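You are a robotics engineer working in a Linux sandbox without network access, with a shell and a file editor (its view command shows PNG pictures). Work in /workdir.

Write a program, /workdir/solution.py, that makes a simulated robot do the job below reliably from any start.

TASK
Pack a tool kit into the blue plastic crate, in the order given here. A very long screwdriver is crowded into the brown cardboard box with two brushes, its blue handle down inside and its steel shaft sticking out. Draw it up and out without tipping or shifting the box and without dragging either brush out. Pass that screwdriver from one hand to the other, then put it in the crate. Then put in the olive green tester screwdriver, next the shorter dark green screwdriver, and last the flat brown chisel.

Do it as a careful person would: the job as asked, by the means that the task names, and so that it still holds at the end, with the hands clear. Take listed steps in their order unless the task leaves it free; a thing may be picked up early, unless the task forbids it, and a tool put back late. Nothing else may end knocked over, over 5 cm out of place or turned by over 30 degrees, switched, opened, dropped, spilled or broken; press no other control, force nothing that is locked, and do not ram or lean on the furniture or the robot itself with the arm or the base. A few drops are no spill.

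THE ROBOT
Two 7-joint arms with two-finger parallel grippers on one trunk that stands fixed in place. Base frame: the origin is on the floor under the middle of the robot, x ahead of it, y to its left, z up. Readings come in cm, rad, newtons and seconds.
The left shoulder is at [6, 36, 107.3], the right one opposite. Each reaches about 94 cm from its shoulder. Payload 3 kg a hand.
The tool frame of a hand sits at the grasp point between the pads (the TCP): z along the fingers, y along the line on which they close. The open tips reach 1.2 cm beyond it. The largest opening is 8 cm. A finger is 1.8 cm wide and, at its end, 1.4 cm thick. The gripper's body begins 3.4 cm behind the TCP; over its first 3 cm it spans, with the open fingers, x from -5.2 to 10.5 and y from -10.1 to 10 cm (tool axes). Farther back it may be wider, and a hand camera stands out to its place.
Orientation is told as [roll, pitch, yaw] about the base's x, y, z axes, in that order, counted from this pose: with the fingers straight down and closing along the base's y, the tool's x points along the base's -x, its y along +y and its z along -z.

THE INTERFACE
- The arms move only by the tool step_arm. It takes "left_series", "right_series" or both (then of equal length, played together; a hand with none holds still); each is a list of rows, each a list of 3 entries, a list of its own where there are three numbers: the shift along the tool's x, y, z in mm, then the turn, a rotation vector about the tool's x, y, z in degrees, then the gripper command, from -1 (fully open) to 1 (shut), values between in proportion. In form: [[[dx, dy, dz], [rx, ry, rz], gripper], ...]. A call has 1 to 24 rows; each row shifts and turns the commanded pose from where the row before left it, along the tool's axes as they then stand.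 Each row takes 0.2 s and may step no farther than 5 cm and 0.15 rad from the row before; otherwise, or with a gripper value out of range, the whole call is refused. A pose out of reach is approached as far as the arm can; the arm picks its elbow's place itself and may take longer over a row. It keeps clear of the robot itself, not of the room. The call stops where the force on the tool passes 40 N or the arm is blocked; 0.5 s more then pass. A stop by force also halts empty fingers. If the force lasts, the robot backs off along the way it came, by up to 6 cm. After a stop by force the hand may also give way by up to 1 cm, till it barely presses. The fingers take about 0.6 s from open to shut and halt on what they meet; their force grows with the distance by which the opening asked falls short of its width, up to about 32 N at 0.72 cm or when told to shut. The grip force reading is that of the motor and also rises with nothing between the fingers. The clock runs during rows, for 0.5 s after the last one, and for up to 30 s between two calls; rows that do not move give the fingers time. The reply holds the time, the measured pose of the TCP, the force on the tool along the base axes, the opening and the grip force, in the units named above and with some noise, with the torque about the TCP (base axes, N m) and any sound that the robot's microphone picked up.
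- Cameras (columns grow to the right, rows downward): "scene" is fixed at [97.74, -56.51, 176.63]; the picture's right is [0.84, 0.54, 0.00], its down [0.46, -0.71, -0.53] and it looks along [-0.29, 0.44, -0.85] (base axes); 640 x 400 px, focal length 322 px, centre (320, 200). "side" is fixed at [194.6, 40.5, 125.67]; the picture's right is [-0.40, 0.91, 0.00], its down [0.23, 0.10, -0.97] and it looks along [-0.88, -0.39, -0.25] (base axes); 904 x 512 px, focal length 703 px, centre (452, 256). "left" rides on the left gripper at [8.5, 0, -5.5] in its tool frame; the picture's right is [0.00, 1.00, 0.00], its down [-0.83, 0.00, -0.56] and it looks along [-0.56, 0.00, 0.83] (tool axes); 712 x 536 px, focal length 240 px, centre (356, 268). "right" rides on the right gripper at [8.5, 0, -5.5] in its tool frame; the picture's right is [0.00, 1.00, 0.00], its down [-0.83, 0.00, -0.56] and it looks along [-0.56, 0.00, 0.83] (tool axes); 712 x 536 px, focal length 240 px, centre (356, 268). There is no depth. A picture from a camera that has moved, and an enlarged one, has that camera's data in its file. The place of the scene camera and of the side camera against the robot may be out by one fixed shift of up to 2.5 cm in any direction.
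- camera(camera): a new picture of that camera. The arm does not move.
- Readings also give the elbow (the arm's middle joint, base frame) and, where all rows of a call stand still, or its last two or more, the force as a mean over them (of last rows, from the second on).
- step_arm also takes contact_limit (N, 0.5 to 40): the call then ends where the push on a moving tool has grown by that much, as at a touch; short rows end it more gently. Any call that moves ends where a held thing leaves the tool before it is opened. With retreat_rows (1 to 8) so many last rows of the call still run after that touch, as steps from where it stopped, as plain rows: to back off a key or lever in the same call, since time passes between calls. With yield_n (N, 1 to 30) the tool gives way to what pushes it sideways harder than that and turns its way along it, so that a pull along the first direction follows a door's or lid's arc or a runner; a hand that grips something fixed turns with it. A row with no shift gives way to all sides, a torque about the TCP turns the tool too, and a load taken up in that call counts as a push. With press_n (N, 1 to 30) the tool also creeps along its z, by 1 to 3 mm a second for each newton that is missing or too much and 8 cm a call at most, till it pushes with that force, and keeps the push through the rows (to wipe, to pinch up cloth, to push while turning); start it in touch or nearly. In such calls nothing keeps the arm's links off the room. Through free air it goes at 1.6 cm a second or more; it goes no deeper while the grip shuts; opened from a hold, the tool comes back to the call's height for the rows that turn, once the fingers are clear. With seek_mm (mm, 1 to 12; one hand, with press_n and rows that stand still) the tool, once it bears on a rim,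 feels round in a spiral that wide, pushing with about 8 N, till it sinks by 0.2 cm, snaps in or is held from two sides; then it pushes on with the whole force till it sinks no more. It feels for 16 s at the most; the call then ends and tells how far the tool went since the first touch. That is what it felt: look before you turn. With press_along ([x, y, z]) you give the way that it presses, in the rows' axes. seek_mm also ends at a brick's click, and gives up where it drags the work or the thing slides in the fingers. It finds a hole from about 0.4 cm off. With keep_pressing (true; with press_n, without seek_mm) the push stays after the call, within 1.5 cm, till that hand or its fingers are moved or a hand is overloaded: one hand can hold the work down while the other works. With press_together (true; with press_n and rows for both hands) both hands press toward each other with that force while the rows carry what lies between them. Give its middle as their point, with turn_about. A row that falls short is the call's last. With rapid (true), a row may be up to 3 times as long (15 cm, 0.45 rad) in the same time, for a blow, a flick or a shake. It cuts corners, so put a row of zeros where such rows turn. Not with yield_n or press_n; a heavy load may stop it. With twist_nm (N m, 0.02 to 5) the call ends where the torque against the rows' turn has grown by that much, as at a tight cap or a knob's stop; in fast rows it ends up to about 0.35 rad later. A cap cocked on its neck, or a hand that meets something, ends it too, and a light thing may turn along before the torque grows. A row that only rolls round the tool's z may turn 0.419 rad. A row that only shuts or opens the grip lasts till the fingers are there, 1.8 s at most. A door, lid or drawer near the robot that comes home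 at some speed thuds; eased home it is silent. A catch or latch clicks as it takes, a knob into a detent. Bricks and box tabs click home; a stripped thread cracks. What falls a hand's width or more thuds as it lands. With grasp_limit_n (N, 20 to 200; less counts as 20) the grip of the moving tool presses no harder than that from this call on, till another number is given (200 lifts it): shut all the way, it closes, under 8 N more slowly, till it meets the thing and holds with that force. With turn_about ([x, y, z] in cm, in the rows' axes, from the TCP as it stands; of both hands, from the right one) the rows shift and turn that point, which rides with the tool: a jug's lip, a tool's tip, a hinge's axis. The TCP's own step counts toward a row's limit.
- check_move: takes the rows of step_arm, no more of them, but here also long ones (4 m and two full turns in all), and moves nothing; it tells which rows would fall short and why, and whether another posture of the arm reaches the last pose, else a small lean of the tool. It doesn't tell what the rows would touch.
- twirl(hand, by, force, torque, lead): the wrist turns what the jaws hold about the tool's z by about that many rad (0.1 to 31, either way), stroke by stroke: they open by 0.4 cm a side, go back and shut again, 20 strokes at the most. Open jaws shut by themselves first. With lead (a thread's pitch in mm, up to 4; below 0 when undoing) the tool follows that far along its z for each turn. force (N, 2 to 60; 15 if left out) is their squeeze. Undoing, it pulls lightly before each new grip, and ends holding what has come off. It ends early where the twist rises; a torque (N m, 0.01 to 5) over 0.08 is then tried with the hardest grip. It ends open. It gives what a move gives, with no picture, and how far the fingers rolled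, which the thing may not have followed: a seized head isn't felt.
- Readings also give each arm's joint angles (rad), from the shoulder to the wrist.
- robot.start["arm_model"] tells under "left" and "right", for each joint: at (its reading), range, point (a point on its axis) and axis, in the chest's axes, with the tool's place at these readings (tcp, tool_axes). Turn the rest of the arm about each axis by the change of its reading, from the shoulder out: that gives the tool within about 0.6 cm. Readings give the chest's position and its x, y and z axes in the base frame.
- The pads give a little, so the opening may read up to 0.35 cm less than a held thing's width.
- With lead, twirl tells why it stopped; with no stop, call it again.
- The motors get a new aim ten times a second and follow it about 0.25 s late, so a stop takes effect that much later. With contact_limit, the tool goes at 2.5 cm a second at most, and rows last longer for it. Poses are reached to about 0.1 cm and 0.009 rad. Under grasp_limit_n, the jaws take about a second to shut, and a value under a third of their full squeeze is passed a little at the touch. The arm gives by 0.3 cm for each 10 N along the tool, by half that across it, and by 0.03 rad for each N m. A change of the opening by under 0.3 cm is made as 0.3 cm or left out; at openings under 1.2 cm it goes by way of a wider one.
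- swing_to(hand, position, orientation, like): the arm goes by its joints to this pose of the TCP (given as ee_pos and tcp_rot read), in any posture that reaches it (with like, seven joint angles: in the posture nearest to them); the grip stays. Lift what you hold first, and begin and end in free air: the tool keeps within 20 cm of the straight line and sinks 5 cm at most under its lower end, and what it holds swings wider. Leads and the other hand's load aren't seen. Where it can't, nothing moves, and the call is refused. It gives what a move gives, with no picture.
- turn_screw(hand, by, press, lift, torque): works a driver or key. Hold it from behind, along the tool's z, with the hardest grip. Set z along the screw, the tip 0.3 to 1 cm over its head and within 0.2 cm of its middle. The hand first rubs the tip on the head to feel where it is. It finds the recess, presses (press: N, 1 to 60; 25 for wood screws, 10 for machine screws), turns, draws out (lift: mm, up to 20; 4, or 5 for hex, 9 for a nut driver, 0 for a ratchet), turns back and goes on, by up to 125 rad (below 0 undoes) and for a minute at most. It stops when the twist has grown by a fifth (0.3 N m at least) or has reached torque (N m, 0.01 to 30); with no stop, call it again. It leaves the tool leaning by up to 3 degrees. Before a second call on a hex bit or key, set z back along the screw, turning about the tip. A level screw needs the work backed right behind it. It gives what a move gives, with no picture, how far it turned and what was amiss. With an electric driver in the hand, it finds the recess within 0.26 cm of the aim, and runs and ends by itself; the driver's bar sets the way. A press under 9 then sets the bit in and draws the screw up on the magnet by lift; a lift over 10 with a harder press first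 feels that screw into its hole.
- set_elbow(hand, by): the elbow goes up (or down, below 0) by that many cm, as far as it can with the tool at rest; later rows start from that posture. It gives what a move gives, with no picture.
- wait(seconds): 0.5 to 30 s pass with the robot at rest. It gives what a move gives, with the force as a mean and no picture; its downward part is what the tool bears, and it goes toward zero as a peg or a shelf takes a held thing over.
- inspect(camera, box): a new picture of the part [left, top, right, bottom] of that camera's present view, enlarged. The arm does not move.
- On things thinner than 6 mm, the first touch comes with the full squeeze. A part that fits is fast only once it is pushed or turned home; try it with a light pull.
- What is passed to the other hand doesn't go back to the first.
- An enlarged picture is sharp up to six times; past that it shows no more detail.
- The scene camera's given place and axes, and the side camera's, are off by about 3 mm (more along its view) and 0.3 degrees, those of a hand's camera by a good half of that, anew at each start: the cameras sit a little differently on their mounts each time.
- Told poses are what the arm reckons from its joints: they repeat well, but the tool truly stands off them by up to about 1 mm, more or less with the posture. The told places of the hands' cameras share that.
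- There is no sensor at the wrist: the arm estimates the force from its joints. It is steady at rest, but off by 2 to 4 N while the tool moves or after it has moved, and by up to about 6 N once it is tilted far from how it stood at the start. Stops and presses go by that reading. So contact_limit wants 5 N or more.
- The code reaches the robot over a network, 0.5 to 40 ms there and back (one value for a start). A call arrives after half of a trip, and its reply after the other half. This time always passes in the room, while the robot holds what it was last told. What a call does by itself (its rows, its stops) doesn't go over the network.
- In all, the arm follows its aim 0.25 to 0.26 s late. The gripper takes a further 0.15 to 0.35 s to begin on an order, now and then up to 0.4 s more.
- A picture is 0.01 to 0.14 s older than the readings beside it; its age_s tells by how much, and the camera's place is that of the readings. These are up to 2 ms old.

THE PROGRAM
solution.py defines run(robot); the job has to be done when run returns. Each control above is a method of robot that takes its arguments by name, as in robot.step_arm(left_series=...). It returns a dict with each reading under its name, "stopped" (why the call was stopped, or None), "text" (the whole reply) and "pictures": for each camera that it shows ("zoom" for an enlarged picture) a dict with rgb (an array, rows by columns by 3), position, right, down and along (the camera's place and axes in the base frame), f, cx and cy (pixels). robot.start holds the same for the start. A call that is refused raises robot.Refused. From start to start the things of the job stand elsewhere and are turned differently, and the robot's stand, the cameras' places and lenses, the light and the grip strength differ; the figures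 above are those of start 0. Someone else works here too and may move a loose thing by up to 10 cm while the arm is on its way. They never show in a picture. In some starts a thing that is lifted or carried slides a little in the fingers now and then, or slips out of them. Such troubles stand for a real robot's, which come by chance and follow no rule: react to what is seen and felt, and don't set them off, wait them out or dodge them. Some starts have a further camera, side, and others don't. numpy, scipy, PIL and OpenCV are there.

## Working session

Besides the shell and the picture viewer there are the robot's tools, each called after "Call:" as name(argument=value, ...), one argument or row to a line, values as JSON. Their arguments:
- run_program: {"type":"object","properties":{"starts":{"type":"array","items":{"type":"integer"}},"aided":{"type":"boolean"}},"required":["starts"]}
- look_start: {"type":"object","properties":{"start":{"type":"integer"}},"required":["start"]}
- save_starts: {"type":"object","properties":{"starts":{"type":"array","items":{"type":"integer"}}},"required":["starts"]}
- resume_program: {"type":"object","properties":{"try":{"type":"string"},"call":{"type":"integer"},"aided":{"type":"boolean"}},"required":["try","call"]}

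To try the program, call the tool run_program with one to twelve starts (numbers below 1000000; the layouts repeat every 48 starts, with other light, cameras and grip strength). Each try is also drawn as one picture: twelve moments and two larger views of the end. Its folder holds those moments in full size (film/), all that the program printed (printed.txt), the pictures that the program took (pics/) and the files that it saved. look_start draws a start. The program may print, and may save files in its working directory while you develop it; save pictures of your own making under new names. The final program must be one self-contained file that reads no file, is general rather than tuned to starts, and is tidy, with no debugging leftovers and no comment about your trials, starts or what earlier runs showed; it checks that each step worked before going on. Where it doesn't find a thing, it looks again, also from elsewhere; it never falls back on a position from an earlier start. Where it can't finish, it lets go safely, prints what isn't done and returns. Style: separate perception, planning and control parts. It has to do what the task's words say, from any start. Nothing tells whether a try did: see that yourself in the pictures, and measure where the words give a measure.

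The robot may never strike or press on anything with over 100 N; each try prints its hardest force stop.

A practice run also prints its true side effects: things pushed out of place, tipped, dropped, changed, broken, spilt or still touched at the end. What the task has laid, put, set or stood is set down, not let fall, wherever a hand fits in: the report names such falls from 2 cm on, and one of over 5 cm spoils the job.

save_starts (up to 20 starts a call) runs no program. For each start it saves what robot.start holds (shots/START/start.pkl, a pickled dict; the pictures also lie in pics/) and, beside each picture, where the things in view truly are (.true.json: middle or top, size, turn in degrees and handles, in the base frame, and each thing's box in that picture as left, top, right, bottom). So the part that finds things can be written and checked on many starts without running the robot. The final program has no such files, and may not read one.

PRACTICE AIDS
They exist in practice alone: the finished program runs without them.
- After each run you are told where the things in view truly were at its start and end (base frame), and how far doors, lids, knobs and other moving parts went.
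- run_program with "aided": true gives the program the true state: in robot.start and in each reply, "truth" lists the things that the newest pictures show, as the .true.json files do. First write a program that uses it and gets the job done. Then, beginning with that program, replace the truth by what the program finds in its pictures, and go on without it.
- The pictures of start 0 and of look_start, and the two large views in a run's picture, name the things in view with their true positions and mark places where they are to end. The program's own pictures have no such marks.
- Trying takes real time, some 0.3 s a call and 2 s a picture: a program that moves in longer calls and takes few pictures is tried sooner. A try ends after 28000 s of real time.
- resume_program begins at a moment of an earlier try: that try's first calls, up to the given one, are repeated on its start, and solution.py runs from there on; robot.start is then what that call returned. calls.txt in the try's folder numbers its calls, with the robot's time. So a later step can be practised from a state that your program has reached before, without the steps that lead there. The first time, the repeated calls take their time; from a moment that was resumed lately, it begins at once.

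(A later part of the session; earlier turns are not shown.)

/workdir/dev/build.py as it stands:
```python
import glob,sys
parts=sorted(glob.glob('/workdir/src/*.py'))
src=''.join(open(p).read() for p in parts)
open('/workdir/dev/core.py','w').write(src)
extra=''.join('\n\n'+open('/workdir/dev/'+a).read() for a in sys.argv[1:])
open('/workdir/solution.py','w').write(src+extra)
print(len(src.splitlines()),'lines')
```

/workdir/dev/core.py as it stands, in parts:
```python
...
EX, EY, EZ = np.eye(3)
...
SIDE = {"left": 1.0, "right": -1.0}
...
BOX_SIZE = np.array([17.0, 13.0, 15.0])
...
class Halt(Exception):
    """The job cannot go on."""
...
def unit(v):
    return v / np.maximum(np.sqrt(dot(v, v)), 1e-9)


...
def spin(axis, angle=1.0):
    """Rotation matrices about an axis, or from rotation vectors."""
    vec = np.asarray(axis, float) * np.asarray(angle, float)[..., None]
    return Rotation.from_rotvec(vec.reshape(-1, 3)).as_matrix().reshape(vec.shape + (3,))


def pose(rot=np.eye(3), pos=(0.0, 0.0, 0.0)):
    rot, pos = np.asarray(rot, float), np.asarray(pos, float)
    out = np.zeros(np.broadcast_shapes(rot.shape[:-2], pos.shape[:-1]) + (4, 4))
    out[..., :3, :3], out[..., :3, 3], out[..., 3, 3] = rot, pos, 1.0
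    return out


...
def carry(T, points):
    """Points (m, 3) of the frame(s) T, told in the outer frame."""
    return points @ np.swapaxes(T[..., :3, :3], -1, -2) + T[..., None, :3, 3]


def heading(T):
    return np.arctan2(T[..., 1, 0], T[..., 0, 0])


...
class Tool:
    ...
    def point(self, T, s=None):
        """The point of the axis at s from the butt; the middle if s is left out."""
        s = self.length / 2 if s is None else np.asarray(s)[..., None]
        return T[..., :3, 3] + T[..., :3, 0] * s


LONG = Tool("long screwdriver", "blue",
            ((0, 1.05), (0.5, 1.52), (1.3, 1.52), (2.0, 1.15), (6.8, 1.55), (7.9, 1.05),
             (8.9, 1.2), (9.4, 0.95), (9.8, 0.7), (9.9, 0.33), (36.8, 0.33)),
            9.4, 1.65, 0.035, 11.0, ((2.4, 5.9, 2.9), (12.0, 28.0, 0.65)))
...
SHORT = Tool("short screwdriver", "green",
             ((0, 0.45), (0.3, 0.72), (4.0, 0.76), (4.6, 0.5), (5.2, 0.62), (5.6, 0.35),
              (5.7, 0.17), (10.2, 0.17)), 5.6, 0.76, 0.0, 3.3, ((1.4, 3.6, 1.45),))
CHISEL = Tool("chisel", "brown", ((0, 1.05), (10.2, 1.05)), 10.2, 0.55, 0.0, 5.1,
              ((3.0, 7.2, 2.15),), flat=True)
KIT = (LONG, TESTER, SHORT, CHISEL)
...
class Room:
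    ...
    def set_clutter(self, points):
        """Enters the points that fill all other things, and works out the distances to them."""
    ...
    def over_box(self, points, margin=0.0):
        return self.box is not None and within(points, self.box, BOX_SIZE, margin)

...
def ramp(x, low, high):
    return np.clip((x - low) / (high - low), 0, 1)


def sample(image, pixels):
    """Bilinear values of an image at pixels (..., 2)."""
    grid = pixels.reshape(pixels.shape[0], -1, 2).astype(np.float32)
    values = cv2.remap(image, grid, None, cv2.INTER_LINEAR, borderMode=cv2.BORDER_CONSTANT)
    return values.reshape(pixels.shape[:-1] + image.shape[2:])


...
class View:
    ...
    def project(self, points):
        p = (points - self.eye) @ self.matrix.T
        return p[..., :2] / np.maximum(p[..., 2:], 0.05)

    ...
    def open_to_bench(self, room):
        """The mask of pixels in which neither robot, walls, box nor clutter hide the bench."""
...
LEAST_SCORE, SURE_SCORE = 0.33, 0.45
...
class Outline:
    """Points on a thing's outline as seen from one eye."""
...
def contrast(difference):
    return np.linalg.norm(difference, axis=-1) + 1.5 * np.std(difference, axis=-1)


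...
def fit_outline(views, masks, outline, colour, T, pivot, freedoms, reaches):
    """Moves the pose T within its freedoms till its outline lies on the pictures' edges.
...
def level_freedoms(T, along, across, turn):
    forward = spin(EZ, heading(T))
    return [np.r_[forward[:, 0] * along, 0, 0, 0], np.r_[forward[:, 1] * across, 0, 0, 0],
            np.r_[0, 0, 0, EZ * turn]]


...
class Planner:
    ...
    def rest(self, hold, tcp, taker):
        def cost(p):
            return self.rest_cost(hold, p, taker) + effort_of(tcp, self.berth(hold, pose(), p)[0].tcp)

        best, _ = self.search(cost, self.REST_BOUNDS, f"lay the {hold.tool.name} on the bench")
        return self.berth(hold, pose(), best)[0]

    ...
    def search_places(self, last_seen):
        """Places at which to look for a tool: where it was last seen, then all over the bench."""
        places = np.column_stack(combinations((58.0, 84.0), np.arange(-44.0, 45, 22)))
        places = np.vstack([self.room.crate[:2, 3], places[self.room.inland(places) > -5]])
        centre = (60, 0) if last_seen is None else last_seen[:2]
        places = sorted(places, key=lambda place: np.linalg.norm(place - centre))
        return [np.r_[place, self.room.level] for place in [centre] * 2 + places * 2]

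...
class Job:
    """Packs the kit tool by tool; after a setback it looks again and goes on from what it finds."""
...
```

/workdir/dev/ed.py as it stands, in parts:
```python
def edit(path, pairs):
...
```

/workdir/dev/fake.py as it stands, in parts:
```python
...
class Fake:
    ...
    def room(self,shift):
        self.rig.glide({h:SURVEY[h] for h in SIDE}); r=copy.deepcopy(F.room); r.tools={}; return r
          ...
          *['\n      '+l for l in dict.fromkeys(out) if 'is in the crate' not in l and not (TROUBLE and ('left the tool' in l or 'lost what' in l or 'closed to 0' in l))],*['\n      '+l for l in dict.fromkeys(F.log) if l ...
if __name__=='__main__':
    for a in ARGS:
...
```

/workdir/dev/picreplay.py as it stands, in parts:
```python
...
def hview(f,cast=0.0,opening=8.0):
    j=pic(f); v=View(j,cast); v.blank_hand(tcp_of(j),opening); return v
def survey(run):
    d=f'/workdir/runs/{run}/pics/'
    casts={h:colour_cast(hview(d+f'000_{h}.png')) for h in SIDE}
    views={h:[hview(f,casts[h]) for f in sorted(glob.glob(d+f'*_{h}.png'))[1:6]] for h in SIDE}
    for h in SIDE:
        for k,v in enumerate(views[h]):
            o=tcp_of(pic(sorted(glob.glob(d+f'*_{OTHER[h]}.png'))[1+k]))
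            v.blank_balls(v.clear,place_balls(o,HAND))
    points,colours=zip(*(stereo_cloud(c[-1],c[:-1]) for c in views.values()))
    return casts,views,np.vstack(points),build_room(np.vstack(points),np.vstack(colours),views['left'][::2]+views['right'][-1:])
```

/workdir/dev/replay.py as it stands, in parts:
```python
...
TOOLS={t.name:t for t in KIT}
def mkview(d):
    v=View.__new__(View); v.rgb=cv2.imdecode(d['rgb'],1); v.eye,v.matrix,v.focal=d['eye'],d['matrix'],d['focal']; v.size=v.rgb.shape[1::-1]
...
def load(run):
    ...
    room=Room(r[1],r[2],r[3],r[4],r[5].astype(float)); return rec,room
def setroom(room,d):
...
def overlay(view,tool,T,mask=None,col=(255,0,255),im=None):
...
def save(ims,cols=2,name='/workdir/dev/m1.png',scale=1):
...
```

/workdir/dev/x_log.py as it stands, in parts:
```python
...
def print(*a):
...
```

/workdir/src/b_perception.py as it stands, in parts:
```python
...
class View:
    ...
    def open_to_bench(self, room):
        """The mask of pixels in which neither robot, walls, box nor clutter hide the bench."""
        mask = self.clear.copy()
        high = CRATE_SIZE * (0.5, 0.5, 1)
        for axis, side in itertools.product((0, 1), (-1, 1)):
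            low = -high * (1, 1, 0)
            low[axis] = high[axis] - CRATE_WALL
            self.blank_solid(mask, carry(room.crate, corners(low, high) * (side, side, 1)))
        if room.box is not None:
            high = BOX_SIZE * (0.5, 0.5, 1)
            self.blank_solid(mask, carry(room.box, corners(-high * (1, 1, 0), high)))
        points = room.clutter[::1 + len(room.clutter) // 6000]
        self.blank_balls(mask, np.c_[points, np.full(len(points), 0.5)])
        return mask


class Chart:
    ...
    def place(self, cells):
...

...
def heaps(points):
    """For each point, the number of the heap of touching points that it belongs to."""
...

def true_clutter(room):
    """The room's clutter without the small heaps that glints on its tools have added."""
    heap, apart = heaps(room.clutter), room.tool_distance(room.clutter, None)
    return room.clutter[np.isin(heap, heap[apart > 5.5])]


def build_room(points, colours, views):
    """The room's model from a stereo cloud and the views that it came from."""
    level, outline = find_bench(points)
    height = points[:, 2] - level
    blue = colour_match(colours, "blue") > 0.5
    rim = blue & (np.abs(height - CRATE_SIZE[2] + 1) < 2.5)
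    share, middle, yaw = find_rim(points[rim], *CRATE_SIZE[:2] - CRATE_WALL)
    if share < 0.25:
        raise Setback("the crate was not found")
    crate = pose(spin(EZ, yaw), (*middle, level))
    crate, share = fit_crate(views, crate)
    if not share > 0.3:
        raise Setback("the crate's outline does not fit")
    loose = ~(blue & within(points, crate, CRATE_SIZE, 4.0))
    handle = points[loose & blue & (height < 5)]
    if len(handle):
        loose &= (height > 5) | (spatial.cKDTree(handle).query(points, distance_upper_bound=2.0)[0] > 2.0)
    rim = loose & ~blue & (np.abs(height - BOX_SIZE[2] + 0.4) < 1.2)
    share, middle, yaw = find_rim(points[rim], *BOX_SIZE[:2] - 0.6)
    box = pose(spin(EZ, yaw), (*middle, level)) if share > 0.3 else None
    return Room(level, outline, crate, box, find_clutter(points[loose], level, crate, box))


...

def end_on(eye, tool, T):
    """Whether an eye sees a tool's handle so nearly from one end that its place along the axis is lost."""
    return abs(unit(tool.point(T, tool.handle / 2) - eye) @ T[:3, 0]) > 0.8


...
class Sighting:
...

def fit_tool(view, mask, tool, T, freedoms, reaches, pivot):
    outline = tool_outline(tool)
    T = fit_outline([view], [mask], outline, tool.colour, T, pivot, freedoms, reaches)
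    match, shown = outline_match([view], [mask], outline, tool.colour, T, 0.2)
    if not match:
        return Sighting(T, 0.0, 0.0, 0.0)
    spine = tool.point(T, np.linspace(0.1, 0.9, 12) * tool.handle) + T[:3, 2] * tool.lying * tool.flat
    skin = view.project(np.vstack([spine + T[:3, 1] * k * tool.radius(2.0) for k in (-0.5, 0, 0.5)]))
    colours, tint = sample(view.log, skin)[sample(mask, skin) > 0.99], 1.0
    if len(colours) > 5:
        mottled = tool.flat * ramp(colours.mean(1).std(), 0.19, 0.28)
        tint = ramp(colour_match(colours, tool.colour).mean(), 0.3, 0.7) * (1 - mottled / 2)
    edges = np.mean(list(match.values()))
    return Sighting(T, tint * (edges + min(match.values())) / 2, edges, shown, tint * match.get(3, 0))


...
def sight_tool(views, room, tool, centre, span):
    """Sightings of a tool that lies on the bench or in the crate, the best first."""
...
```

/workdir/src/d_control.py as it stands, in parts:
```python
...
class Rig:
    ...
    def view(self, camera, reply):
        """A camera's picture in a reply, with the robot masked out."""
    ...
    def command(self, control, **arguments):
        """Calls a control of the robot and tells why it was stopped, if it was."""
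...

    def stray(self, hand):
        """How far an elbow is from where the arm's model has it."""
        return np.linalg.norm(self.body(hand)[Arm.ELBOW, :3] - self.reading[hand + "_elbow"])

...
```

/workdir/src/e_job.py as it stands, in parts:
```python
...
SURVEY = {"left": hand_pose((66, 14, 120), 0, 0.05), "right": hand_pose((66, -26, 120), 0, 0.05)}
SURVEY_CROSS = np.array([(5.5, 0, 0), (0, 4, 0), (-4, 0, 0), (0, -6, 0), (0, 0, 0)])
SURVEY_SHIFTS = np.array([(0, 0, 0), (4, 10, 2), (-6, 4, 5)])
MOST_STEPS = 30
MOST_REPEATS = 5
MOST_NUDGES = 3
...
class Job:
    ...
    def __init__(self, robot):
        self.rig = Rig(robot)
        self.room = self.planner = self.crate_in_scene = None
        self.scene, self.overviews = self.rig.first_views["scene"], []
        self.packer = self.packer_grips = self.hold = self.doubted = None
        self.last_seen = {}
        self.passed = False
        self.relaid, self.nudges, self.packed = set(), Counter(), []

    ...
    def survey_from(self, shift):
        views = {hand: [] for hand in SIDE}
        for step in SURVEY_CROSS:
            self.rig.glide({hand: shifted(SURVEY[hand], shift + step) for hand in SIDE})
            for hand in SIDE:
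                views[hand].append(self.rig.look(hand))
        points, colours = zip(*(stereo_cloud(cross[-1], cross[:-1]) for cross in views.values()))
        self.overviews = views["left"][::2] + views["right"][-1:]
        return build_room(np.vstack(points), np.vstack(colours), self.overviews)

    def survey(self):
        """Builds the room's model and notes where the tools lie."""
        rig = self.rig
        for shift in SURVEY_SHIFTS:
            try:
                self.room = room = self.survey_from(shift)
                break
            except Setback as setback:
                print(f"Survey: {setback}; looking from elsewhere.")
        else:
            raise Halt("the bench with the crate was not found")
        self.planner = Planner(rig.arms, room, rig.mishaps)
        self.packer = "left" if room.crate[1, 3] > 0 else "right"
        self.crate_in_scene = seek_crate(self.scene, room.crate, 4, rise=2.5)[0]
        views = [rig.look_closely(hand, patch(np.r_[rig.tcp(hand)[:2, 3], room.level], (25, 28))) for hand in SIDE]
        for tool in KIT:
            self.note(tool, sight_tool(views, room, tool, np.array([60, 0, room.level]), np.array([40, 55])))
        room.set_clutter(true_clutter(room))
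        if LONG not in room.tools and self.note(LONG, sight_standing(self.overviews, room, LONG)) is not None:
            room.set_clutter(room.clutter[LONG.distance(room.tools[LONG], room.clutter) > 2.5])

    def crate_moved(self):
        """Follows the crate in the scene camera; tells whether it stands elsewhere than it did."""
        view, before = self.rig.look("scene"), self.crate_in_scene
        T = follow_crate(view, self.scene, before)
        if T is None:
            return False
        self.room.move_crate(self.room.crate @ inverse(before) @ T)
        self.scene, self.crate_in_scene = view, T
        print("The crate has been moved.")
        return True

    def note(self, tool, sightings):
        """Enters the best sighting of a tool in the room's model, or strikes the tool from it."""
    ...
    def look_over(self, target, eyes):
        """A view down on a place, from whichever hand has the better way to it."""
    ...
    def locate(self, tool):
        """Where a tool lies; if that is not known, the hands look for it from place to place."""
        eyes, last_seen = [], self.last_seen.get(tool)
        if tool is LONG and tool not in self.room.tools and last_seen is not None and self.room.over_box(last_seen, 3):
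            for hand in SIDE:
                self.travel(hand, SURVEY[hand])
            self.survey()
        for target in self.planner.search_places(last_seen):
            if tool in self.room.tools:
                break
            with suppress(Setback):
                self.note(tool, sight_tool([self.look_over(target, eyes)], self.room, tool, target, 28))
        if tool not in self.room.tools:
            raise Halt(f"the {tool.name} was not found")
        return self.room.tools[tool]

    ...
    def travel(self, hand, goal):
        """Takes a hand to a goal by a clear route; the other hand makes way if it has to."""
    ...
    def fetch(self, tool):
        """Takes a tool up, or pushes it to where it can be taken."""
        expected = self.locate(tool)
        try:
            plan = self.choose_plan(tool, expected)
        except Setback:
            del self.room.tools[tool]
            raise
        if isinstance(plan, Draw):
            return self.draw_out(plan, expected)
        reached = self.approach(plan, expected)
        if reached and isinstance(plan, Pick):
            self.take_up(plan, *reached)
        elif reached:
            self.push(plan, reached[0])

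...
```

```bash
cd /workdir; grep -n "BOX_SIZE\|BOX_WALL" src/*.py | cut -c1-170; ls shots | wc -l; ls shots/3 shots/3/pics; python3 - <<'E'
import json
j=json.load(open('/workdir/shots/3/pics/000_scene.true.json'))
for t in (j if isinstance(j,list) else j.get('things',j)): print(t)
E
sed -n '/^class Room/,$p' src/a_models.py
```

```text
src/a_models.py:29:BOX_SIZE = np.array([17.0, 13.0, 15.0])
src/a_models.py:30:BOX_WALL = 0.5
src/a_models.py:398:            out = np.minimum(out, block_distance(points, self.box, BOX_SIZE))
src/a_models.py:402:        return self.box is not None and within(points, self.box, BOX_SIZE, margin)
src/a_models.py:406:        return self.clutter[self.over_box(self.clutter, 8) & (self.clutter[:, 2] > self.level + BOX_SIZE[2])]
src/b_perception.py:111:            high = BOX_SIZE * (0.5, 0.5, 1)
src/b_perception.py:246:        points = points[block_distance(points, box, BOX_SIZE) > 1.3]
src/b_perception.py:251:    overhanging = points[:, 2] > level + BOX_SIZE[2] - 3
src/b_perception.py:253:    columns = [points[points[:, 2] - d >= bottom] - d * EZ for d in np.arange(0, BOX_SIZE[2], Room.CELL)]
src/b_perception.py:280:    rim = loose & ~blue & (np.abs(height - BOX_SIZE[2] + 0.4) < 1.2)
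src/b_perception.py:281:    share, middle, yaw = find_rim(points[rim], *BOX_SIZE[:2] - 0.6)
src/b_perception.py:617:    rng, half = np.random.default_rng(0), BOX_SIZE[:2] / 2 - BOX_WALL
src/b_perception.py:619:                   for z in (tool.radius(0), BOX_SIZE[2]))
src/c_planning.py:291:        return self.room.box_contents()[:, 2].max(initial=self.room.level + BOX_SIZE[2]) + 3
src/c_planning.py:298:            free = np.minimum(room.clutter_distance(passage), block_distance(passage, room.box, BOX_SIZE, BOX_WALL))
src/e_job.py:286:        rim = carry(room.box, np.vstack(rectangle_sides(*BOX_SIZE[:2], 0)) @ np.eye(2, 3) + BOX_SIZE * EZ)
60
shots/3:
pics
start.pkl

shots/3/pics:
000_left.json
000_left.png
000_left.true.json
000_right.json
000_right.png
000_right.true.json
000_scene.json
000_scene.png
000_scene.true.json
000_side.json
000_side.png
000_side.true.json
{'name': 'screwdriver', 'centre': [80.4, -30.9, 76.0], 'size': [36.8, 3.1, 3.1], 'yaw': -71.0, 'tilt': 23, 'foot_top_z': [73.4, 78.7], 'box': [178, 191, 259, 196]}
{'name': 'resale crate', 'top': [96.7, 28.0, 76.2], 'size': [36.2, 26.2], 'yaw': -174.0}
{'name': 'tester screwdriver', 'centre': [58.7, 4.7, 75.7], 'size': [11.8, 1.4, 1.4], 'yaw': -178.0, 'tilt': 0, 'foot_top_z': [75.0, 76.4], 'box': [356, 168, 369, 195]}
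{'name': 'screwdriver', 'centre': [71.1, -10.0, 75.8], 'size': [10.2, 1.5, 1.5], 'yaw': 165.0, 'tilt': 0, 'foot_top_z': [75.0, 76.5], 'box': [297, 185, 316, 203]}
{'name': 'cold chisel', 'centre': [61.5, -35.5, 75.5], 'size': [10.2, 2.2, 1.1], 'yaw': -127.0, 'tilt': 1, 'foot_top_z': [74.9, 76.1], 'box': [243, 142, 260, 163]}
{'name': 'box', 'centre': [89.8, -8.7, 82.5], 'size': [17.0, 13.0, 15.0], 'yaw': -122.0, 'tilt': 0, 'foot_top_z': [75.0, 90.0], 'box': [241, 183, 318, 277]}
class Room:
    """What is known of the bench and of the things on it."""
    CELL = 0.6

    def __init__(self, level, outline, crate, box, clutter):
        self.level, self.outline, self.crate, self.box = level, outline, crate, box
        self.tools = {}
        self.origin = np.array([*outline.min(0) - 5, level])
        self.set_clutter(clutter)

    def set_clutter(self, points):
        """Enters the points that fill all other things, and works out the distances to them."""
        shape = np.ceil(np.array([*np.ptp(self.outline, axis=0) + 10, 50]) / self.CELL).astype(int)
        free = np.ones(shape, bool)
        cells = np.round((points - self.origin) / self.CELL).astype(int)
        free[tuple(cells[((cells > 0) & (cells < shape - 1)).all(1)].T)] = False
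        self.clutter, self.field = points, np.full(shape, 99, np.float32)
        if not free.all():
            self.field[:] = ndimage.distance_transform_edt(free, self.CELL)

    def clutter_distance(self, points):
        cells = (local_axes(points, pose(pos=self.origin)) / self.CELL + 0.5).astype(int)
        return self.field.take(np.ravel_multi_index(cells, self.field.shape, mode="clip"))

    def distance(self, points):
        """Distance to the crate's walls, the box and the clutter."""
        out = np.minimum(self.clutter_distance(points), block_distance(points, self.crate, CRATE_SIZE, CRATE_WALL))
        if self.box is not None:
            out = np.minimum(out, block_distance(points, self.box, BOX_SIZE))
        return out

    def over_box(self, points, margin=0.0):
        return self.box is not None and within(points, self.box, BOX_SIZE, margin)

    def box_contents(self):
        """Points of the things that stick out of the box."""
        return self.clutter[self.over_box(self.clutter, 8) & (self.clutter[:, 2] > self.level + BOX_SIZE[2])]

    def relevel(self, by):
        """Raises the bench with all that is on it."""
        self.level += by
        self.origin[2] += by
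        for T in (self.crate, self.box, *self.tools.values()):
            if T is not None:
                T[2, 3] += by

    def move_crate(self, T):
        """Puts the crate at a new pose, with the tools that are in it."""
        for tool, lying in self.tools.items():
            if self.in_crate(tool.point(lying)):
                self.tools[tool] = T @ inverse(self.crate) @ lying
        self.crate = T

    def tool_distance(self, points, but):
        """Distance to the tools that lie about, all but one."""
        out = np.full(points.shape[:-1], 99.0)
        for tool, T in self.tools.items():
            if tool is not but:
                out = np.minimum(out, tool.distance(T, points))
        return out

    def in_crate(self, points):
        return within(points, self.crate, CRATE_SIZE, -CRATE_WALL / 2)

    def floor(self, points):
        """Height of the surface under the points."""
        return self.level + CRATE_FLOOR * self.in_crate(points)

    def inland(self, points):
        """How far the points lie inside the bench's edge."""
        edges = unit(np.roll(self.outline, -1, 0) - self.outline)
        normals = np.c_[-edges[:, 1], edges[:, 0]]
        return (points[..., :2] @ normals.T - (self.outline * normals).sum(1)).min(-1)
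```

```bash
cd /workdir; python3 dev/build.py >/dev/null; mkdir -p /tmp/sv; cat > /tmp/cache.py <<'E'
from picreplay import *
import re
runs=[f.split('/')[3] for f in sorted(glob.glob('/workdir/runs/03[6-9]_start*/pics')+glob.glob('/workdir/runs/04[01]_start*/pics')+glob.glob('/workdir/runs/034_start*/pics'))]
for run in runs[int(sys.argv[1])::2]:
    try: casts,views,pts,room=survey(run)
    except Exception as e: print(run,e); continue
    pickle.dump((casts,room.level,room.outline,room.crate,room.box,room.clutter.astype(np.float32)),open(f'/tmp/sv/{run}.pkl','wb'))
E
(dev/py /tmp/cache.py 0 & dev/py /tmp/cache.py 1; wait); ls /tmp/sv | wc -l; python3 - <<'E'
import json,glob,pickle
box={}
for f in glob.glob('/workdir/shots/*/pics/*.true.json'):
    s=int(f.split('/')[3])%48
    j=json.load(open(f))
    for t in (j if isinstance(j,list) else j.get('things',j)):
        if t['name']=='box': box[s]=(t['centre'],t['yaw'],t['size'])
print(len(box),{tuple(v[2]) for v in box.values()})
pickle.dump(box,open('/workdir/dev/boxtruth.pkl','wb'))
E
```

```text
Still running in the background as job /tmp/bash_jobs.1000/7c8dedad64b4 (pid 10762).
```

```bash
cd /workdir; cat /tmp/bash_jobs.1000/7c8dedad64b4/stdout /tmp/bash_jobs.1000/7c8dedad64b4/stderr; cat > dev/t_box.py <<'E'
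from picreplay import *
truth=pickle.load(open('/workdir/dev/boxtruth.pkl','rb'))
def views_of(run,casts):
    d=f'/workdir/runs/{run}/pics/'
    return {h:[hview(f,casts[h]) for f in sorted(glob.glob(d+f'*_{h}.png'))[1:6]] for h in SIDE}
EDGES=[(a,s,t) for a in range(3) for s in(-1,1) for t in(-1,1)]
def box_outline(T, eye):
    half=BOX_SIZE/2; local_eye=(eye-T[:3,3])@T[:3,:3]-half*EZ
    points,normals=[],[]
    for along,first,second in EDGES:
        axis,a,b=np.roll(np.eye(3),-along,0)*[[1],[first],[second]]
        corner=(a+b)*half
        facing=[(local_eye-corner)@n>0 for n in(a,b)]
        if facing[0]!=facing[1] or (facing[0] and corner[2]>0):
            line=corner+np.linspace(-0.85,0.85,14)[:,None]*axis*half
            across=unit(np.cross(axis,line-local_eye))
            points.append(line+half*EZ); normals.append(across*np.sign(across@(a+b))[:,None])
    n=len(points)
    return Outline(carry(T,np.vstack(points)),np.vstack(normals)@T[:3,:3].T,np.repeat(np.arange(n),14),np.zeros(14*n,bool))
def err(T,t):
    d=T[:2,3]-t[0][:2]; a=(np.degrees(heading(T))-t[1]+90)%180-90
    return np.r_[d,a]
if __name__=='__main__':
    E0,E1=[],[]; ims=[]
    for f in sorted(glob.glob('/tmp/sv/*.pkl')):
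        run=f[8:-4]; casts,level,outline,crate,box,clutter=pickle.load(open(f,'rb'))
        t=truth.get(int(run.split('start')[1])%48)
        if box is None or t is None: print(run,'none',t); continue
        vs=views_of(run,casts); views=vs['left'][::2]+vs['right'][::2]
        T=fit_outline(views,[v.clear for v in views],box_outline,'brown',box,box[:3,3],level_freedoms(box,1.5,1.5,0.12),(2.0,1.0))
        E0.append(err(box,t)); E1.append(err(T,t))
        if np.abs(E1[-1]/(0.7,0.7,3)).max()>1:
            print(run,E0[-1],E1[-1],level)
            v=views[-1]; im=v.rgb.copy()
            for p in v.project(box_outline(T,v.eye).points): cv2.circle(im,(int(p[0]),int(p[1])),1,(255,0,255),-1)
            c=v.project(T[:3,3]+7*EZ).astype(int); ims.append(cv2.getRectSubPix(im,(178,134),(int(c[0]),int(c[1]))))
    for E in(E0,E1): print(np.mean(E,0),np.std(E,0),np.abs(E).max(0),len(E))
    if ims: save(ims[:12],4,scale=0.5)
E
dev/py dev/t_box.py
```

```text
64
48 {(17.0, 13.0, 15.0)}
039_start1013 none ([102.7, -12.0, 82.5], 47.0, [17.0, 13.0, 15.0])
[-0.32  0.07 -0.59] [0.45 0.52 2.46] [1.45 1.45 6.5 ] 63
[ 0.02  0.07 -0.18] [0.19 0.19 0.9 ] [0.44 0.55 2.75] 63
```

```bash
cd /workdir; cat > /tmp/e.py <<'E'
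from ed import edit
edit('b_perception.py', [
('''        points = room.clutter[::1 + len(room.clutter) // 6000]
''','''        points = bulky_clutter(room)
        points = points[::1 + len(points) // 6000]
'''),
('''def true_clutter(room):
''','''def bulky_clutter(room):
    """The room's clutter without the small low heaps, which hide little and may be mere glints."""
    heap = heaps(room.clutter)
    tall = np.isin(heap, heap[room.clutter[:, 2] > room.level + 6])
    return room.clutter[tall | (np.bincount(heap)[heap] > 300)]


def true_clutter(room):
'''),
('''    box = pose(spin(EZ, yaw), (*middle, level)) if share > 0.3 else None
''','''    box = fit_box(views, pose(spin(EZ, yaw), (*middle, level))) if share > 0.3 else None
'''),
('''def end_on(eye, tool, T):
''','''def box_outline(T, eye):
    """The box's edges that an eye sees: those against the background, and the near ones of its rim."""
    half = BOX_SIZE / 2
    local_eye = (eye - T[:3, 3]) @ T[:3, :3] - half * EZ
    points, normals = [], []
    for k, first, second in itertools.product(range(3), (-1, 1), (-1, 1)):
        along, *faces = np.roll(np.eye(3), -k, 0) * [[1], [first], [second]]
        outward = sum(faces)
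        facing = np.sum(faces @ (local_eye - outward * half) > 0)
        if facing == 1 or (facing == 2 and outward[2] > 0):
            line = (outward + np.linspace(-0.85, 0.85, 14)[:, None] * along) * half
            across = unit(np.cross(along, line - local_eye))
            points.append(line + half * EZ)
            normals.append(across * np.sign(across @ outward)[:, None])
    parts = np.repeat(np.arange(len(points)), 14)
    return Outline(carry(T, np.vstack(points)), np.vstack(normals) @ T[:3, :3].T, parts, np.zeros(len(parts), bool))


def fit_box(views, T):
    """The box's pose near T."""
    return fit_outline(views, [view.clear for view in views], box_outline, "brown", T, T[:3, 3],
                       level_freedoms(T, 1.5, 1.5, 0.12), (2.0, 1.0))


def end_on(eye, tool, T):
'''),
])
edit('d_control.py', [
('''    def stray(self, hand):
''','''    def settle(self):
        """Lets the arms come fully to rest."""
        self.command(self.robot.wait, seconds=0.5)

    def stray(self, hand):
'''),
])
edit('e_job.py', [
('''SURVEY_SHIFTS = np.array([(0, 0, 0), (4, 10, 2), (-6, 4, 5)])
''','''SURVEY_SHIFTS = np.array([(0, 0, 0), (4, 10, 2), (-6, 4, 5)])
MOST_SURVEYS = 6
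'''),
('''        self.last_seen = {}
''','''        self.last_seen = {}
        self.survey_shifts = itertools.islice(itertools.cycle(SURVEY_SHIFTS), MOST_SURVEYS)
'''),
('''for hand in SIDE})
            for hand in SIDE:
                views[hand]''','''for hand in SIDE})
            self.rig.settle()
            for hand in SIDE:
                views[hand]'''),
('''        rig = self.rig
        for shift in SURVEY_SHIFTS:
''','''        rig, earlier = self.rig, self.room
        for shift in self.survey_shifts:
'''),
('''            raise Halt("the bench with the crate was not found")
''','''            raise Halt("the bench with the crate and the tools could not be made out")
'''),
('''        self.packer = "left" if room.crate[1, 3] > 0 else "right"
        self.crate_in_scene = seek''','''        self.packer = self.packer or ("left" if room.crate[1, 3] > 0 else "right")
        self.crate_in_scene = seek'''),
('''        for tool in KIT:
            self.note(tool, sight_tool(views, room, tool, np.array([60, 0, room.level]), np.array([40, 55])))
''','''        for tool in KIT:
            if tool in self.packed:
                room.tools[tool] = earlier.tools[tool]
            else:
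                self.note(tool, sight_tool(views, room, tool, np.array([60, 0, room.level]), np.array([40, 55])))
'''),
('''    def crate_moved(self):
''','''    def survey_again(self):
        """Builds the room's model anew, from another place."""
        self.crate_moved()
        for hand in SIDE:
            self.travel(hand, SURVEY[hand])
        self.survey()

    def crate_moved(self):
'''),
('''        """Where a tool lies; if that is not known, the hands look for it from place to place."""
''','''        if tool not in self.room.tools:
            raise Halt(f"the {tool.name} was not found")
''','''        """Where a tool lies; if that is not known, the hands look for it from place to place."""
        eyes, last_seen = [], self.last_seen.get(tool)
        if tool is LONG and tool not in self.room.tools and last_seen is not None and self.room.over_box(last_seen, 3):
            self.survey_again()
        for target in self.planner.search_places(last_seen):
            if tool in self.room.tools:
                break
            with suppress(Setback):
                self.note(tool, sight_tool([self.look_over(target, eyes)], self.room, tool, target, 28))
        if tool not in self.room.tools:
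            self.survey_again()
        elif last_seen is None:
            self.room.set_clutter(true_clutter(self.room))
'''),
])
E
cat dev/ed.py; dev/py /tmp/e.py; sed -n '/def locate/,/def watch/p' src/e_job.py
```

```text
def edit(path, pairs):
    path='/workdir/src/'+path
    s=open(path).read()
    for p in pairs:
        if len(p)==2:
            assert s.count(p[0])==1,(path,p[0],s.count(p[0])); s=s.replace(p[0],p[1])
        else:
            assert s.count(p[0])==1,(path,p[0],s.count(p[0]))
            a=s.index(p[0]); b=s.index(p[1],a) if p[1] else len(s); s=s[:a]+p[2]+s[b:]
    open(path,'w').write(s)
    def locate(self, tool):
        """Where a tool lies; if that is not known, the hands look for it from place to place."""
        eyes, last_seen = [], self.last_seen.get(tool)
        if tool is LONG and tool not in self.room.tools and last_seen is not None and self.room.over_box(last_seen, 3):
            self.survey_again()
        for target in self.planner.search_places(last_seen):
            if tool in self.room.tools:
                break
            with suppress(Setback):
                self.note(tool, sight_tool([self.look_over(target, eyes)], self.room, tool, target, 28))
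        if tool not in self.room.tools:
            self.survey_again()
        elif last_seen is None:
            self.room.set_clutter(true_clutter(self.room))
        if tool not in self.room.tools:
            raise Halt(f"the {tool.name} was not found")
        return self.room.tools[tool]

    def watch(self, tcp):
```

```bash
cd /workdir; cat > /tmp/e.py <<'E'
from ed import edit
edit('e_job.py', [
('MOST_SURVEYS = 6\n',''),
('itertools.islice(itertools.cycle(SURVEY_SHIFTS), MOST_SURVEYS)','itertools.cycle(SURVEY_SHIFTS)'),
('for shift in self.survey_shifts:','for shift in itertools.islice(self.survey_shifts, len(SURVEY_SHIFTS)):'),
('"the bench with the crate and the tools could not be made out"','"the bench with the crate was not found"'),
('self.relaid, self.nudges, self.packed = set(), Counter(), []','self.relaid, self.nudges, self.dead_ends, self.packed = set(), Counter(), Counter(), []'),
('''            del self.room.tools[tool]
            raise
''','''            del self.room.tools[tool]
            self.dead_ends[tool] += 1
            if self.dead_ends[tool] % 3 == 2:
                self.survey_again()
            raise
'''),
])
E
dev/py /tmp/e.py; python3 dev/build.py; sed -i 's/^EDGES=.*//; /^def box_outline/,/^def err/{/^def err/!d}' dev/t_box.py; sed -i "s/views=vs\['left'\]\[::2\]+vs\['right'\]\[::2\]/views=vs['left'][::2]+vs['right'][-1:]/; s/T=fit_outline(.*/T=fit_box(views,box)/" dev/t_box.py; dev/py dev/t_box.py; grep -n "def wait\|def swing_to\|def set_elbow" dev/fake.py; cat > /tmp/a.py <<'E'
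from picreplay import *
casts,room,pts=pickle.load(open('/tmp/r1013.pkl','rb'))
v=hview('/workdir/runs/039_start1013/pics/019_zoom.png',casts['right'])
print([(CHISEL.point(x.pose),round(x.score,2)) for x in sight_tool([v],room,CHISEL,np.array([60,0,room.level]),np.array([40,55]))][:2])
rec,room=load('041_start1013')
for x in [x for x in rec if x[0]=='sight'][:8]:
    setroom(room,x[2]); t=TOOLS[x[3]]
    print(x[3],[(t.point(s.pose),round(s.score,2)) for s in sight_tool([mkview(v) for v in x[1]],room,t,x[4],x[5])][:1],x[7])
E
dev/py /tmp/a.py
```

```text
2399 lines
039_start1013 none ([102.7, -12.0, 82.5], 47.0, [17.0, 13.0, 15.0])
[-0.32  0.07 -0.59] [0.45 0.52 2.46] [1.45 1.45 6.5 ] 63
[ 0.02  0.08 -0.09] [0.21 0.18 0.88] [0.54 0.57 2.84] 63
30:    def set_elbow(s,hand,by): return s.reply()
31:    def swing_to(s,hand,position,orientation,like=None):
[(array([ 63.  , -34.28,  75.07]), np.float32(0.48)), (array([ 63.99, -44.38,  75.07]), np.float32(0.22))]
long screwdriver [(array([ 81.78, -25.65,  75.66]), np.float32(0.67))] ([81.7, -25.6, 76.1], -90.0, 2)
tester screwdriver [(array([ 67.15, -21.74,  75.36]), np.float32(0.65))] ([67.1, -21.7, 75.7], -36.0, 0)
short screwdriver [(array([68.6 , -9.54, 75.41]), np.float32(0.68))] ([68.5, -9.5, 75.8], 98.0, 0)
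chisel [(array([ 63.01, -34.25,  75.2 ]), np.float32(0.48))] ([63.1, -34.0, 75.5], -70.0, 1)
tester screwdriver [(array([ 67.16, -21.92,  75.71]), np.float32(0.53))] ([67.1, -21.7, 75.7], -36.0, 0)
tester screwdriver [] ([67.1, -21.7, 75.7], -36.0, 0)
tester screwdriver [(array([ 67.05, -22.17,  75.71]), np.float32(0.64))] ([67.1, -21.7, 75.7], -36.0, 0)
tester screwdriver [(array([ 67.23, -21.96,  75.71]), np.float32(0.66))] ([67.1, -21.7, 75.7], -36.0, 0)
```

```bash
cd /workdir; sed -i 's/^    def set_elbow(s,hand,by): return s.reply()/&\n    def wait(s,seconds): return s.reply()/' dev/fake.py; cat > dev/t_sight.py <<'E'
from replay import *
from collections import Counter
C=Counter()
for f in sorted(glob.glob('/workdir/runs/0[34]*_start*/rec.pkl'))[int(sys.argv[1])::2]:
    run=f.split('/')[3]
    if int(run[:3])<34: continue
    rec,room=load(run)
    for i,x in enumerate([x for x in rec if x[0]=='sight'][:10]):
        if not x[7]: continue
        setroom(room,x[2]); t=TOOLS[x[3]]
        s=sight_tool([mkview(v) for v in x[1]],room,t,x[4],x[5])
        ok=s and s[0].score>LEAST_SCORE
        d=np.linalg.norm((t.point(s[0].pose)-x[7][0])[:2]) if s else 99
        k=('hit' if d<2 else 'FALSE') if ok else 'miss'
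        C[t.name[:5],'survey' if i<4 else 'later',k]+=1
        if k=='FALSE' or (k=='miss' and i<4): print(run,i,t.name,k,[(t.point(q.pose)[:2],round(float(q.score),2)) for q in s[:2]],x[7],flush=True)
print(sorted(C.items()))
E
(timeout 570 dev/py dev/t_sight.py 0 > /tmp/o0 & timeout 570 dev/py dev/t_sight.py 1 >/tmp/o1; wait); cat /tmp/o0 /tmp/o1
```

```text
037_start210 8 chisel FALSE [(array([87.4 , 30.41]), 0.42), (array([95.76, 21.17]), 0.0)] ([85.3, 29.4, 76.7], -150.0, 1)
[(('chise', 'later', 'FALSE'), 1), (('chise', 'later', 'hit'), 14), (('chise', 'later', 'miss'), 19), (('chise', 'survey', 'hit'), 26), (('long ', 'later', 'hit'), 19), (('long ', 'later', 'miss'), 2), (('long ', 'survey', 'hit'), 26), (('short', 'later', 'hit'), 4), (('short', 'survey', 'hit'), 26), (('teste', 'later', 'hit'), 10), (('teste', 'survey', 'hit'), 26)]
041_start1001 1 tester screwdriver FALSE [(array([44.51,  4.56]), 0.66), (array([46.26,  9.82]), 0.64)] ([46.0, 9.8, 75.7], 71.0, 0)
[(('chise', 'later', 'hit'), 11), (('chise', 'survey', 'hit'), 26), (('long ', 'later', 'hit'), 24), (('long ', 'later', 'miss'), 1), (('long ', 'survey', 'hit'), 26), (('short', 'later', 'hit'), 10), (('short', 'survey', 'hit'), 26), (('teste', 'later', 'hit'), 21), (('teste', 'later', 'miss'), 3), (('teste', 'survey', 'FALSE'), 1), (('teste', 'survey', 'hit'), 25)]
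```

```bash
cd /workdir; grep -v "^    #" runs/041_start1001/log.txt | grep "tester" | cut -c1-250; cat > /tmp/a.py <<'E'
from replay import *
rec,room=load('041_start1001')
x=[x for x in rec if x[0]=='sight'][1]; setroom(room,x[2]); t=TOOLS[x[3]]
vs=[mkview(v) for v in x[1]]; ims=[]
for v in vs:
    ss=sight_tool([v],room,t,x[4],x[5])
    for s in ss[:2]:
        print(t.point(s.pose),s.score,s.edges,s.shown,s.shaft)
        im=overlay(v,t,s.pose,v.open_to_bench(room)); c=v.project(t.point(s.pose,t.handle/2))
        ims.append(cv2.getRectSubPix(im,(240,180),(float(c[0]),float(c[1]))))
save(ims,4,scale=0.5)
E
dev/py /tmp/a.py
```

```text
  sight tester screwdriver [44.51  4.56 75.4 ] -108 s0.66 e0.73 v0.98 | [46.26  9.82 75.4 ] 71 s0.64 e0.72 v1.00 true ([46.0, 9.8, 75.7], 71.0, 0) 0.2s
== fetch tester screwdriver
  plan take the tester screwdriver [ 3.81 -0.98  0.32  0.   -3.34  3.04 -2.35  0.09 -0.12 -1.92] cost 0.7 1.2s
  again tester screwdriver [44.61  4.47 75.74] -106 s0.66 e0.66 v1.00 expected [44.51  4.56 75.74] true ([46.0, 9.8, 75.7], 71.0, 0) 0.0s
  last tester screwdriver [44.55  4.44 75.8 ] -106 s0.47 e0.60 v0.83 expected [44.61  4.47 75.8 ] true ([46.0, 9.8, 75.7], 71.0, 0)
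  plan lay the tester screwdriver in the crate [-4.63  3.28  2.27 -0.16 -0.19 -2.76] cost 1.2 0.4s
  sight tester screwdriver [77.16 27.96 77.  ] 87 s0.62 e0.66 v1.00 | [77.02 22.54 77.  ] -90 s0.32 e0.52 v1.00 true ([77.0, 28.1, 77.4], 87.0, 23) 0.1s
  again tester screwdriver [77.16 27.96 77.  ] 87 s0.62 e0.66 v1.00 | [77.03 22.52 77.  ] -90 s0.33 e0.52 v1.00 | [77.02 22.54 77.  ] -90 s0.32 e0.52 v1.00 expected [76.88 22.64 77.  ] true ([77.0, 28.1, 77.4], 87.0, 23) 0.2s
The tester screwdriver is in the crate.
[44.51  4.56 75.4 ] 0.65925545 0.72726405 0.975609756097561 0.59124684
[46.26  9.82 75.4 ] 0.63811725 0.7185494 1.0 0.55768514
```

View /workdir/dev/m1.png

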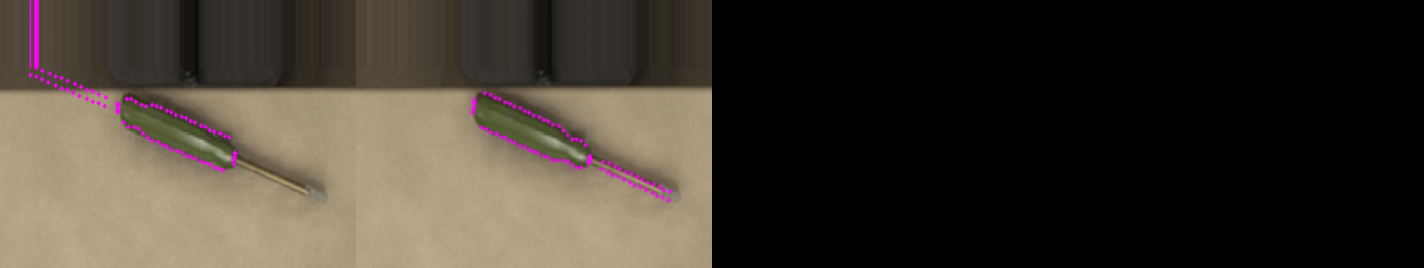

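```bash
cd /workdir; cat > dev/t_flip.py <<'E'
from replay import *
def ridge(view,mask,tool,T):
    line=tool.point(T,np.linspace(tool.handle+0.8,tool.length-0.6,12))
    across=unit(np.cross(T[:3,0],line-view.eye))
    px=view.project(line+across*np.array([-0.7,0.7])[:,None,None])
    l,r=sample(view.log,px)
    return ramp(contrast(l-r),0.9,0.4).mean()
rows=[]
for f in sorted(glob.glob('/workdir/runs/0[34]*_start*/rec.pkl')):
    run=f.split('/')[3]
    if int(run[:3])<34: continue
    rec,room=load(run)
    for i,x in enumerate([x for x in rec if x[0]=='sight'][:10]):
        t=TOOLS[x[3]]
        if not x[7] or t.flat: continue
        setroom(room,x[2]); good=[];flip=[]
        for v in map(mkview,x[1]):
            for s in sight_tool([v],room,t,x[4],x[5]):
                base=s.score*min(s.shown+0.3,1); a=ridge(v,None,t,s.pose)
                d=np.linalg.norm((t.point(s.pose)-x[7][0])[:2])
                (good if d<2 else flip).append((base+s.shaft,base+s.shaft*a,a))
        if good and flip:
            g,b=np.max(good,0),np.max(flip,0); rows.append((g[0]-b[0],g[1]-b[1],g[2],run,t.name))
rows.sort()
for r in rows[:6]: print(r)
print(); rows.sort(key=lambda r:r[1])
for r in rows[:6]: print(r)
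print(len(rows),np.percentile([r[2] for r in rows],[0,2,10,50]))
E
timeout 570 dev/py dev/t_flip.py | sed 's/np.float..//g'
```

```text
((-0.054699898), (0.4865051), (0.9102688), '041_start1001', 'tester screwdriver')
((0.023948312), (0.49748284), (0.99900347), '035_start41', 'tester screwdriver')
((0.13520265), (0.4862141), (1.0), '037_start232', 'tester screwdriver')
((0.18960309), (0.26068592), (1.0), '035_start184', 'tester screwdriver')
((0.21170044), (0.57276547), (1.0), '034_start26', 'tester screwdriver')
((0.23281813), (0.3984053), (1.0), '037_start139', 'tester screwdriver')

((0.37127572), (0.113119066), (0.2542626), '035_start34', 'tester screwdriver')
((0.18960309), (0.26068592), (1.0), '035_start184', 'tester screwdriver')
((1.0031915), (0.3317124), (0.0), '036_start40', 'tester screwdriver')
((0.9470713), (0.34510532), (0.035579424), '036_start40', 'tester screwdriver')
((0.3849912794624887), (0.3754120977913461), (1.0), '034_start37', 'tester screwdriver')
((0.812943), (0.38415423), (0.2992314), '036_start40', 'tester screwdriver')
165 [0.   0.36 0.87 1.  ]
```

```bash
cd /workdir; cat > /tmp/e.py <<'E'
from ed import edit
edit('b_perception.py', [
('''def fit_tool(view, mask, tool, T, freedoms, reaches, pivot):
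''','''def even_ground(view, tool, T):
    """How alike the ground is on the two sides of a tool's shaft; it differs beside a mere border."""
    shaft = tool.point(T, np.linspace(tool.handle + 0.8, tool.length - 0.6, 12))
    across = 0.7 * unit(np.cross(T[:3, 0], shaft - view.eye))
    left, right = sample(view.log, view.project(np.array([shaft - across, shaft + across])))
    return ramp(contrast(left - right), 1.1, 0.4).mean()


def fit_tool(view, mask, tool, T, freedoms, reaches, pivot):
'''),
('''    return Sighting(T, tint * (edges + min(match.values())) / 2, edges, shown, tint * match.get(3, 0))
''','''    shaft = tint * match[3] * even_ground(view, tool, T) if 3 in match else 0.0
    return Sighting(T, tint * (edges + min(match.values())) / 2, edges, shown, shaft)
'''),
])
E
dev/py /tmp/e.py; python3 dev/build.py x_log.py; timeout 300 dev/py dev/t_flip.py | sed 's/np.float..//g' | head -5; timeout 250 dev/py dev/fake.py 5 41 | tail -12
```

```text
2408 lines
((0.10415387), (0.07208747), (0.2542626), '035_start34', 'tester screwdriver')
((0.24037653), (0.2931801), (1.0), '035_start184', 'tester screwdriver')
((0.3510946), (0.47557604), (1.0), '037_start139', 'tester screwdriver')
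((0.36648265), (0.3317124), (0.0), '036_start40', 'tester screwdriver')
((0.3781490238701425), (0.3686944159065805), (1.0), '034_start37', 'tester screwdriver')
  5 ok   falls 1.3 0.2 1.5 1.8 hand 0.8 arm 0.9 load 1.2 other 4.3 reach 1.1 shoves 0 grasps 6 t238 cpu32
 41 ok   falls 0.5 0.1 -0.0 0.1 hand 2.1 arm 1.7 load 1.8 other 3.1 reach 2.3 shoves 0 grasps 5 t220 cpu19
```

```bash
cd /workdir; cat > dev/x_resurvey.py <<'E'
_pack = Job.pack
def _pack2(self, tool):
    if tool is SHORT: self.survey_again()
    return _pack(self, tool)
Job.pack = _pack2
E
python3 dev/build.py x_log.py x_resurvey.py
```

```text
2408 lines
```

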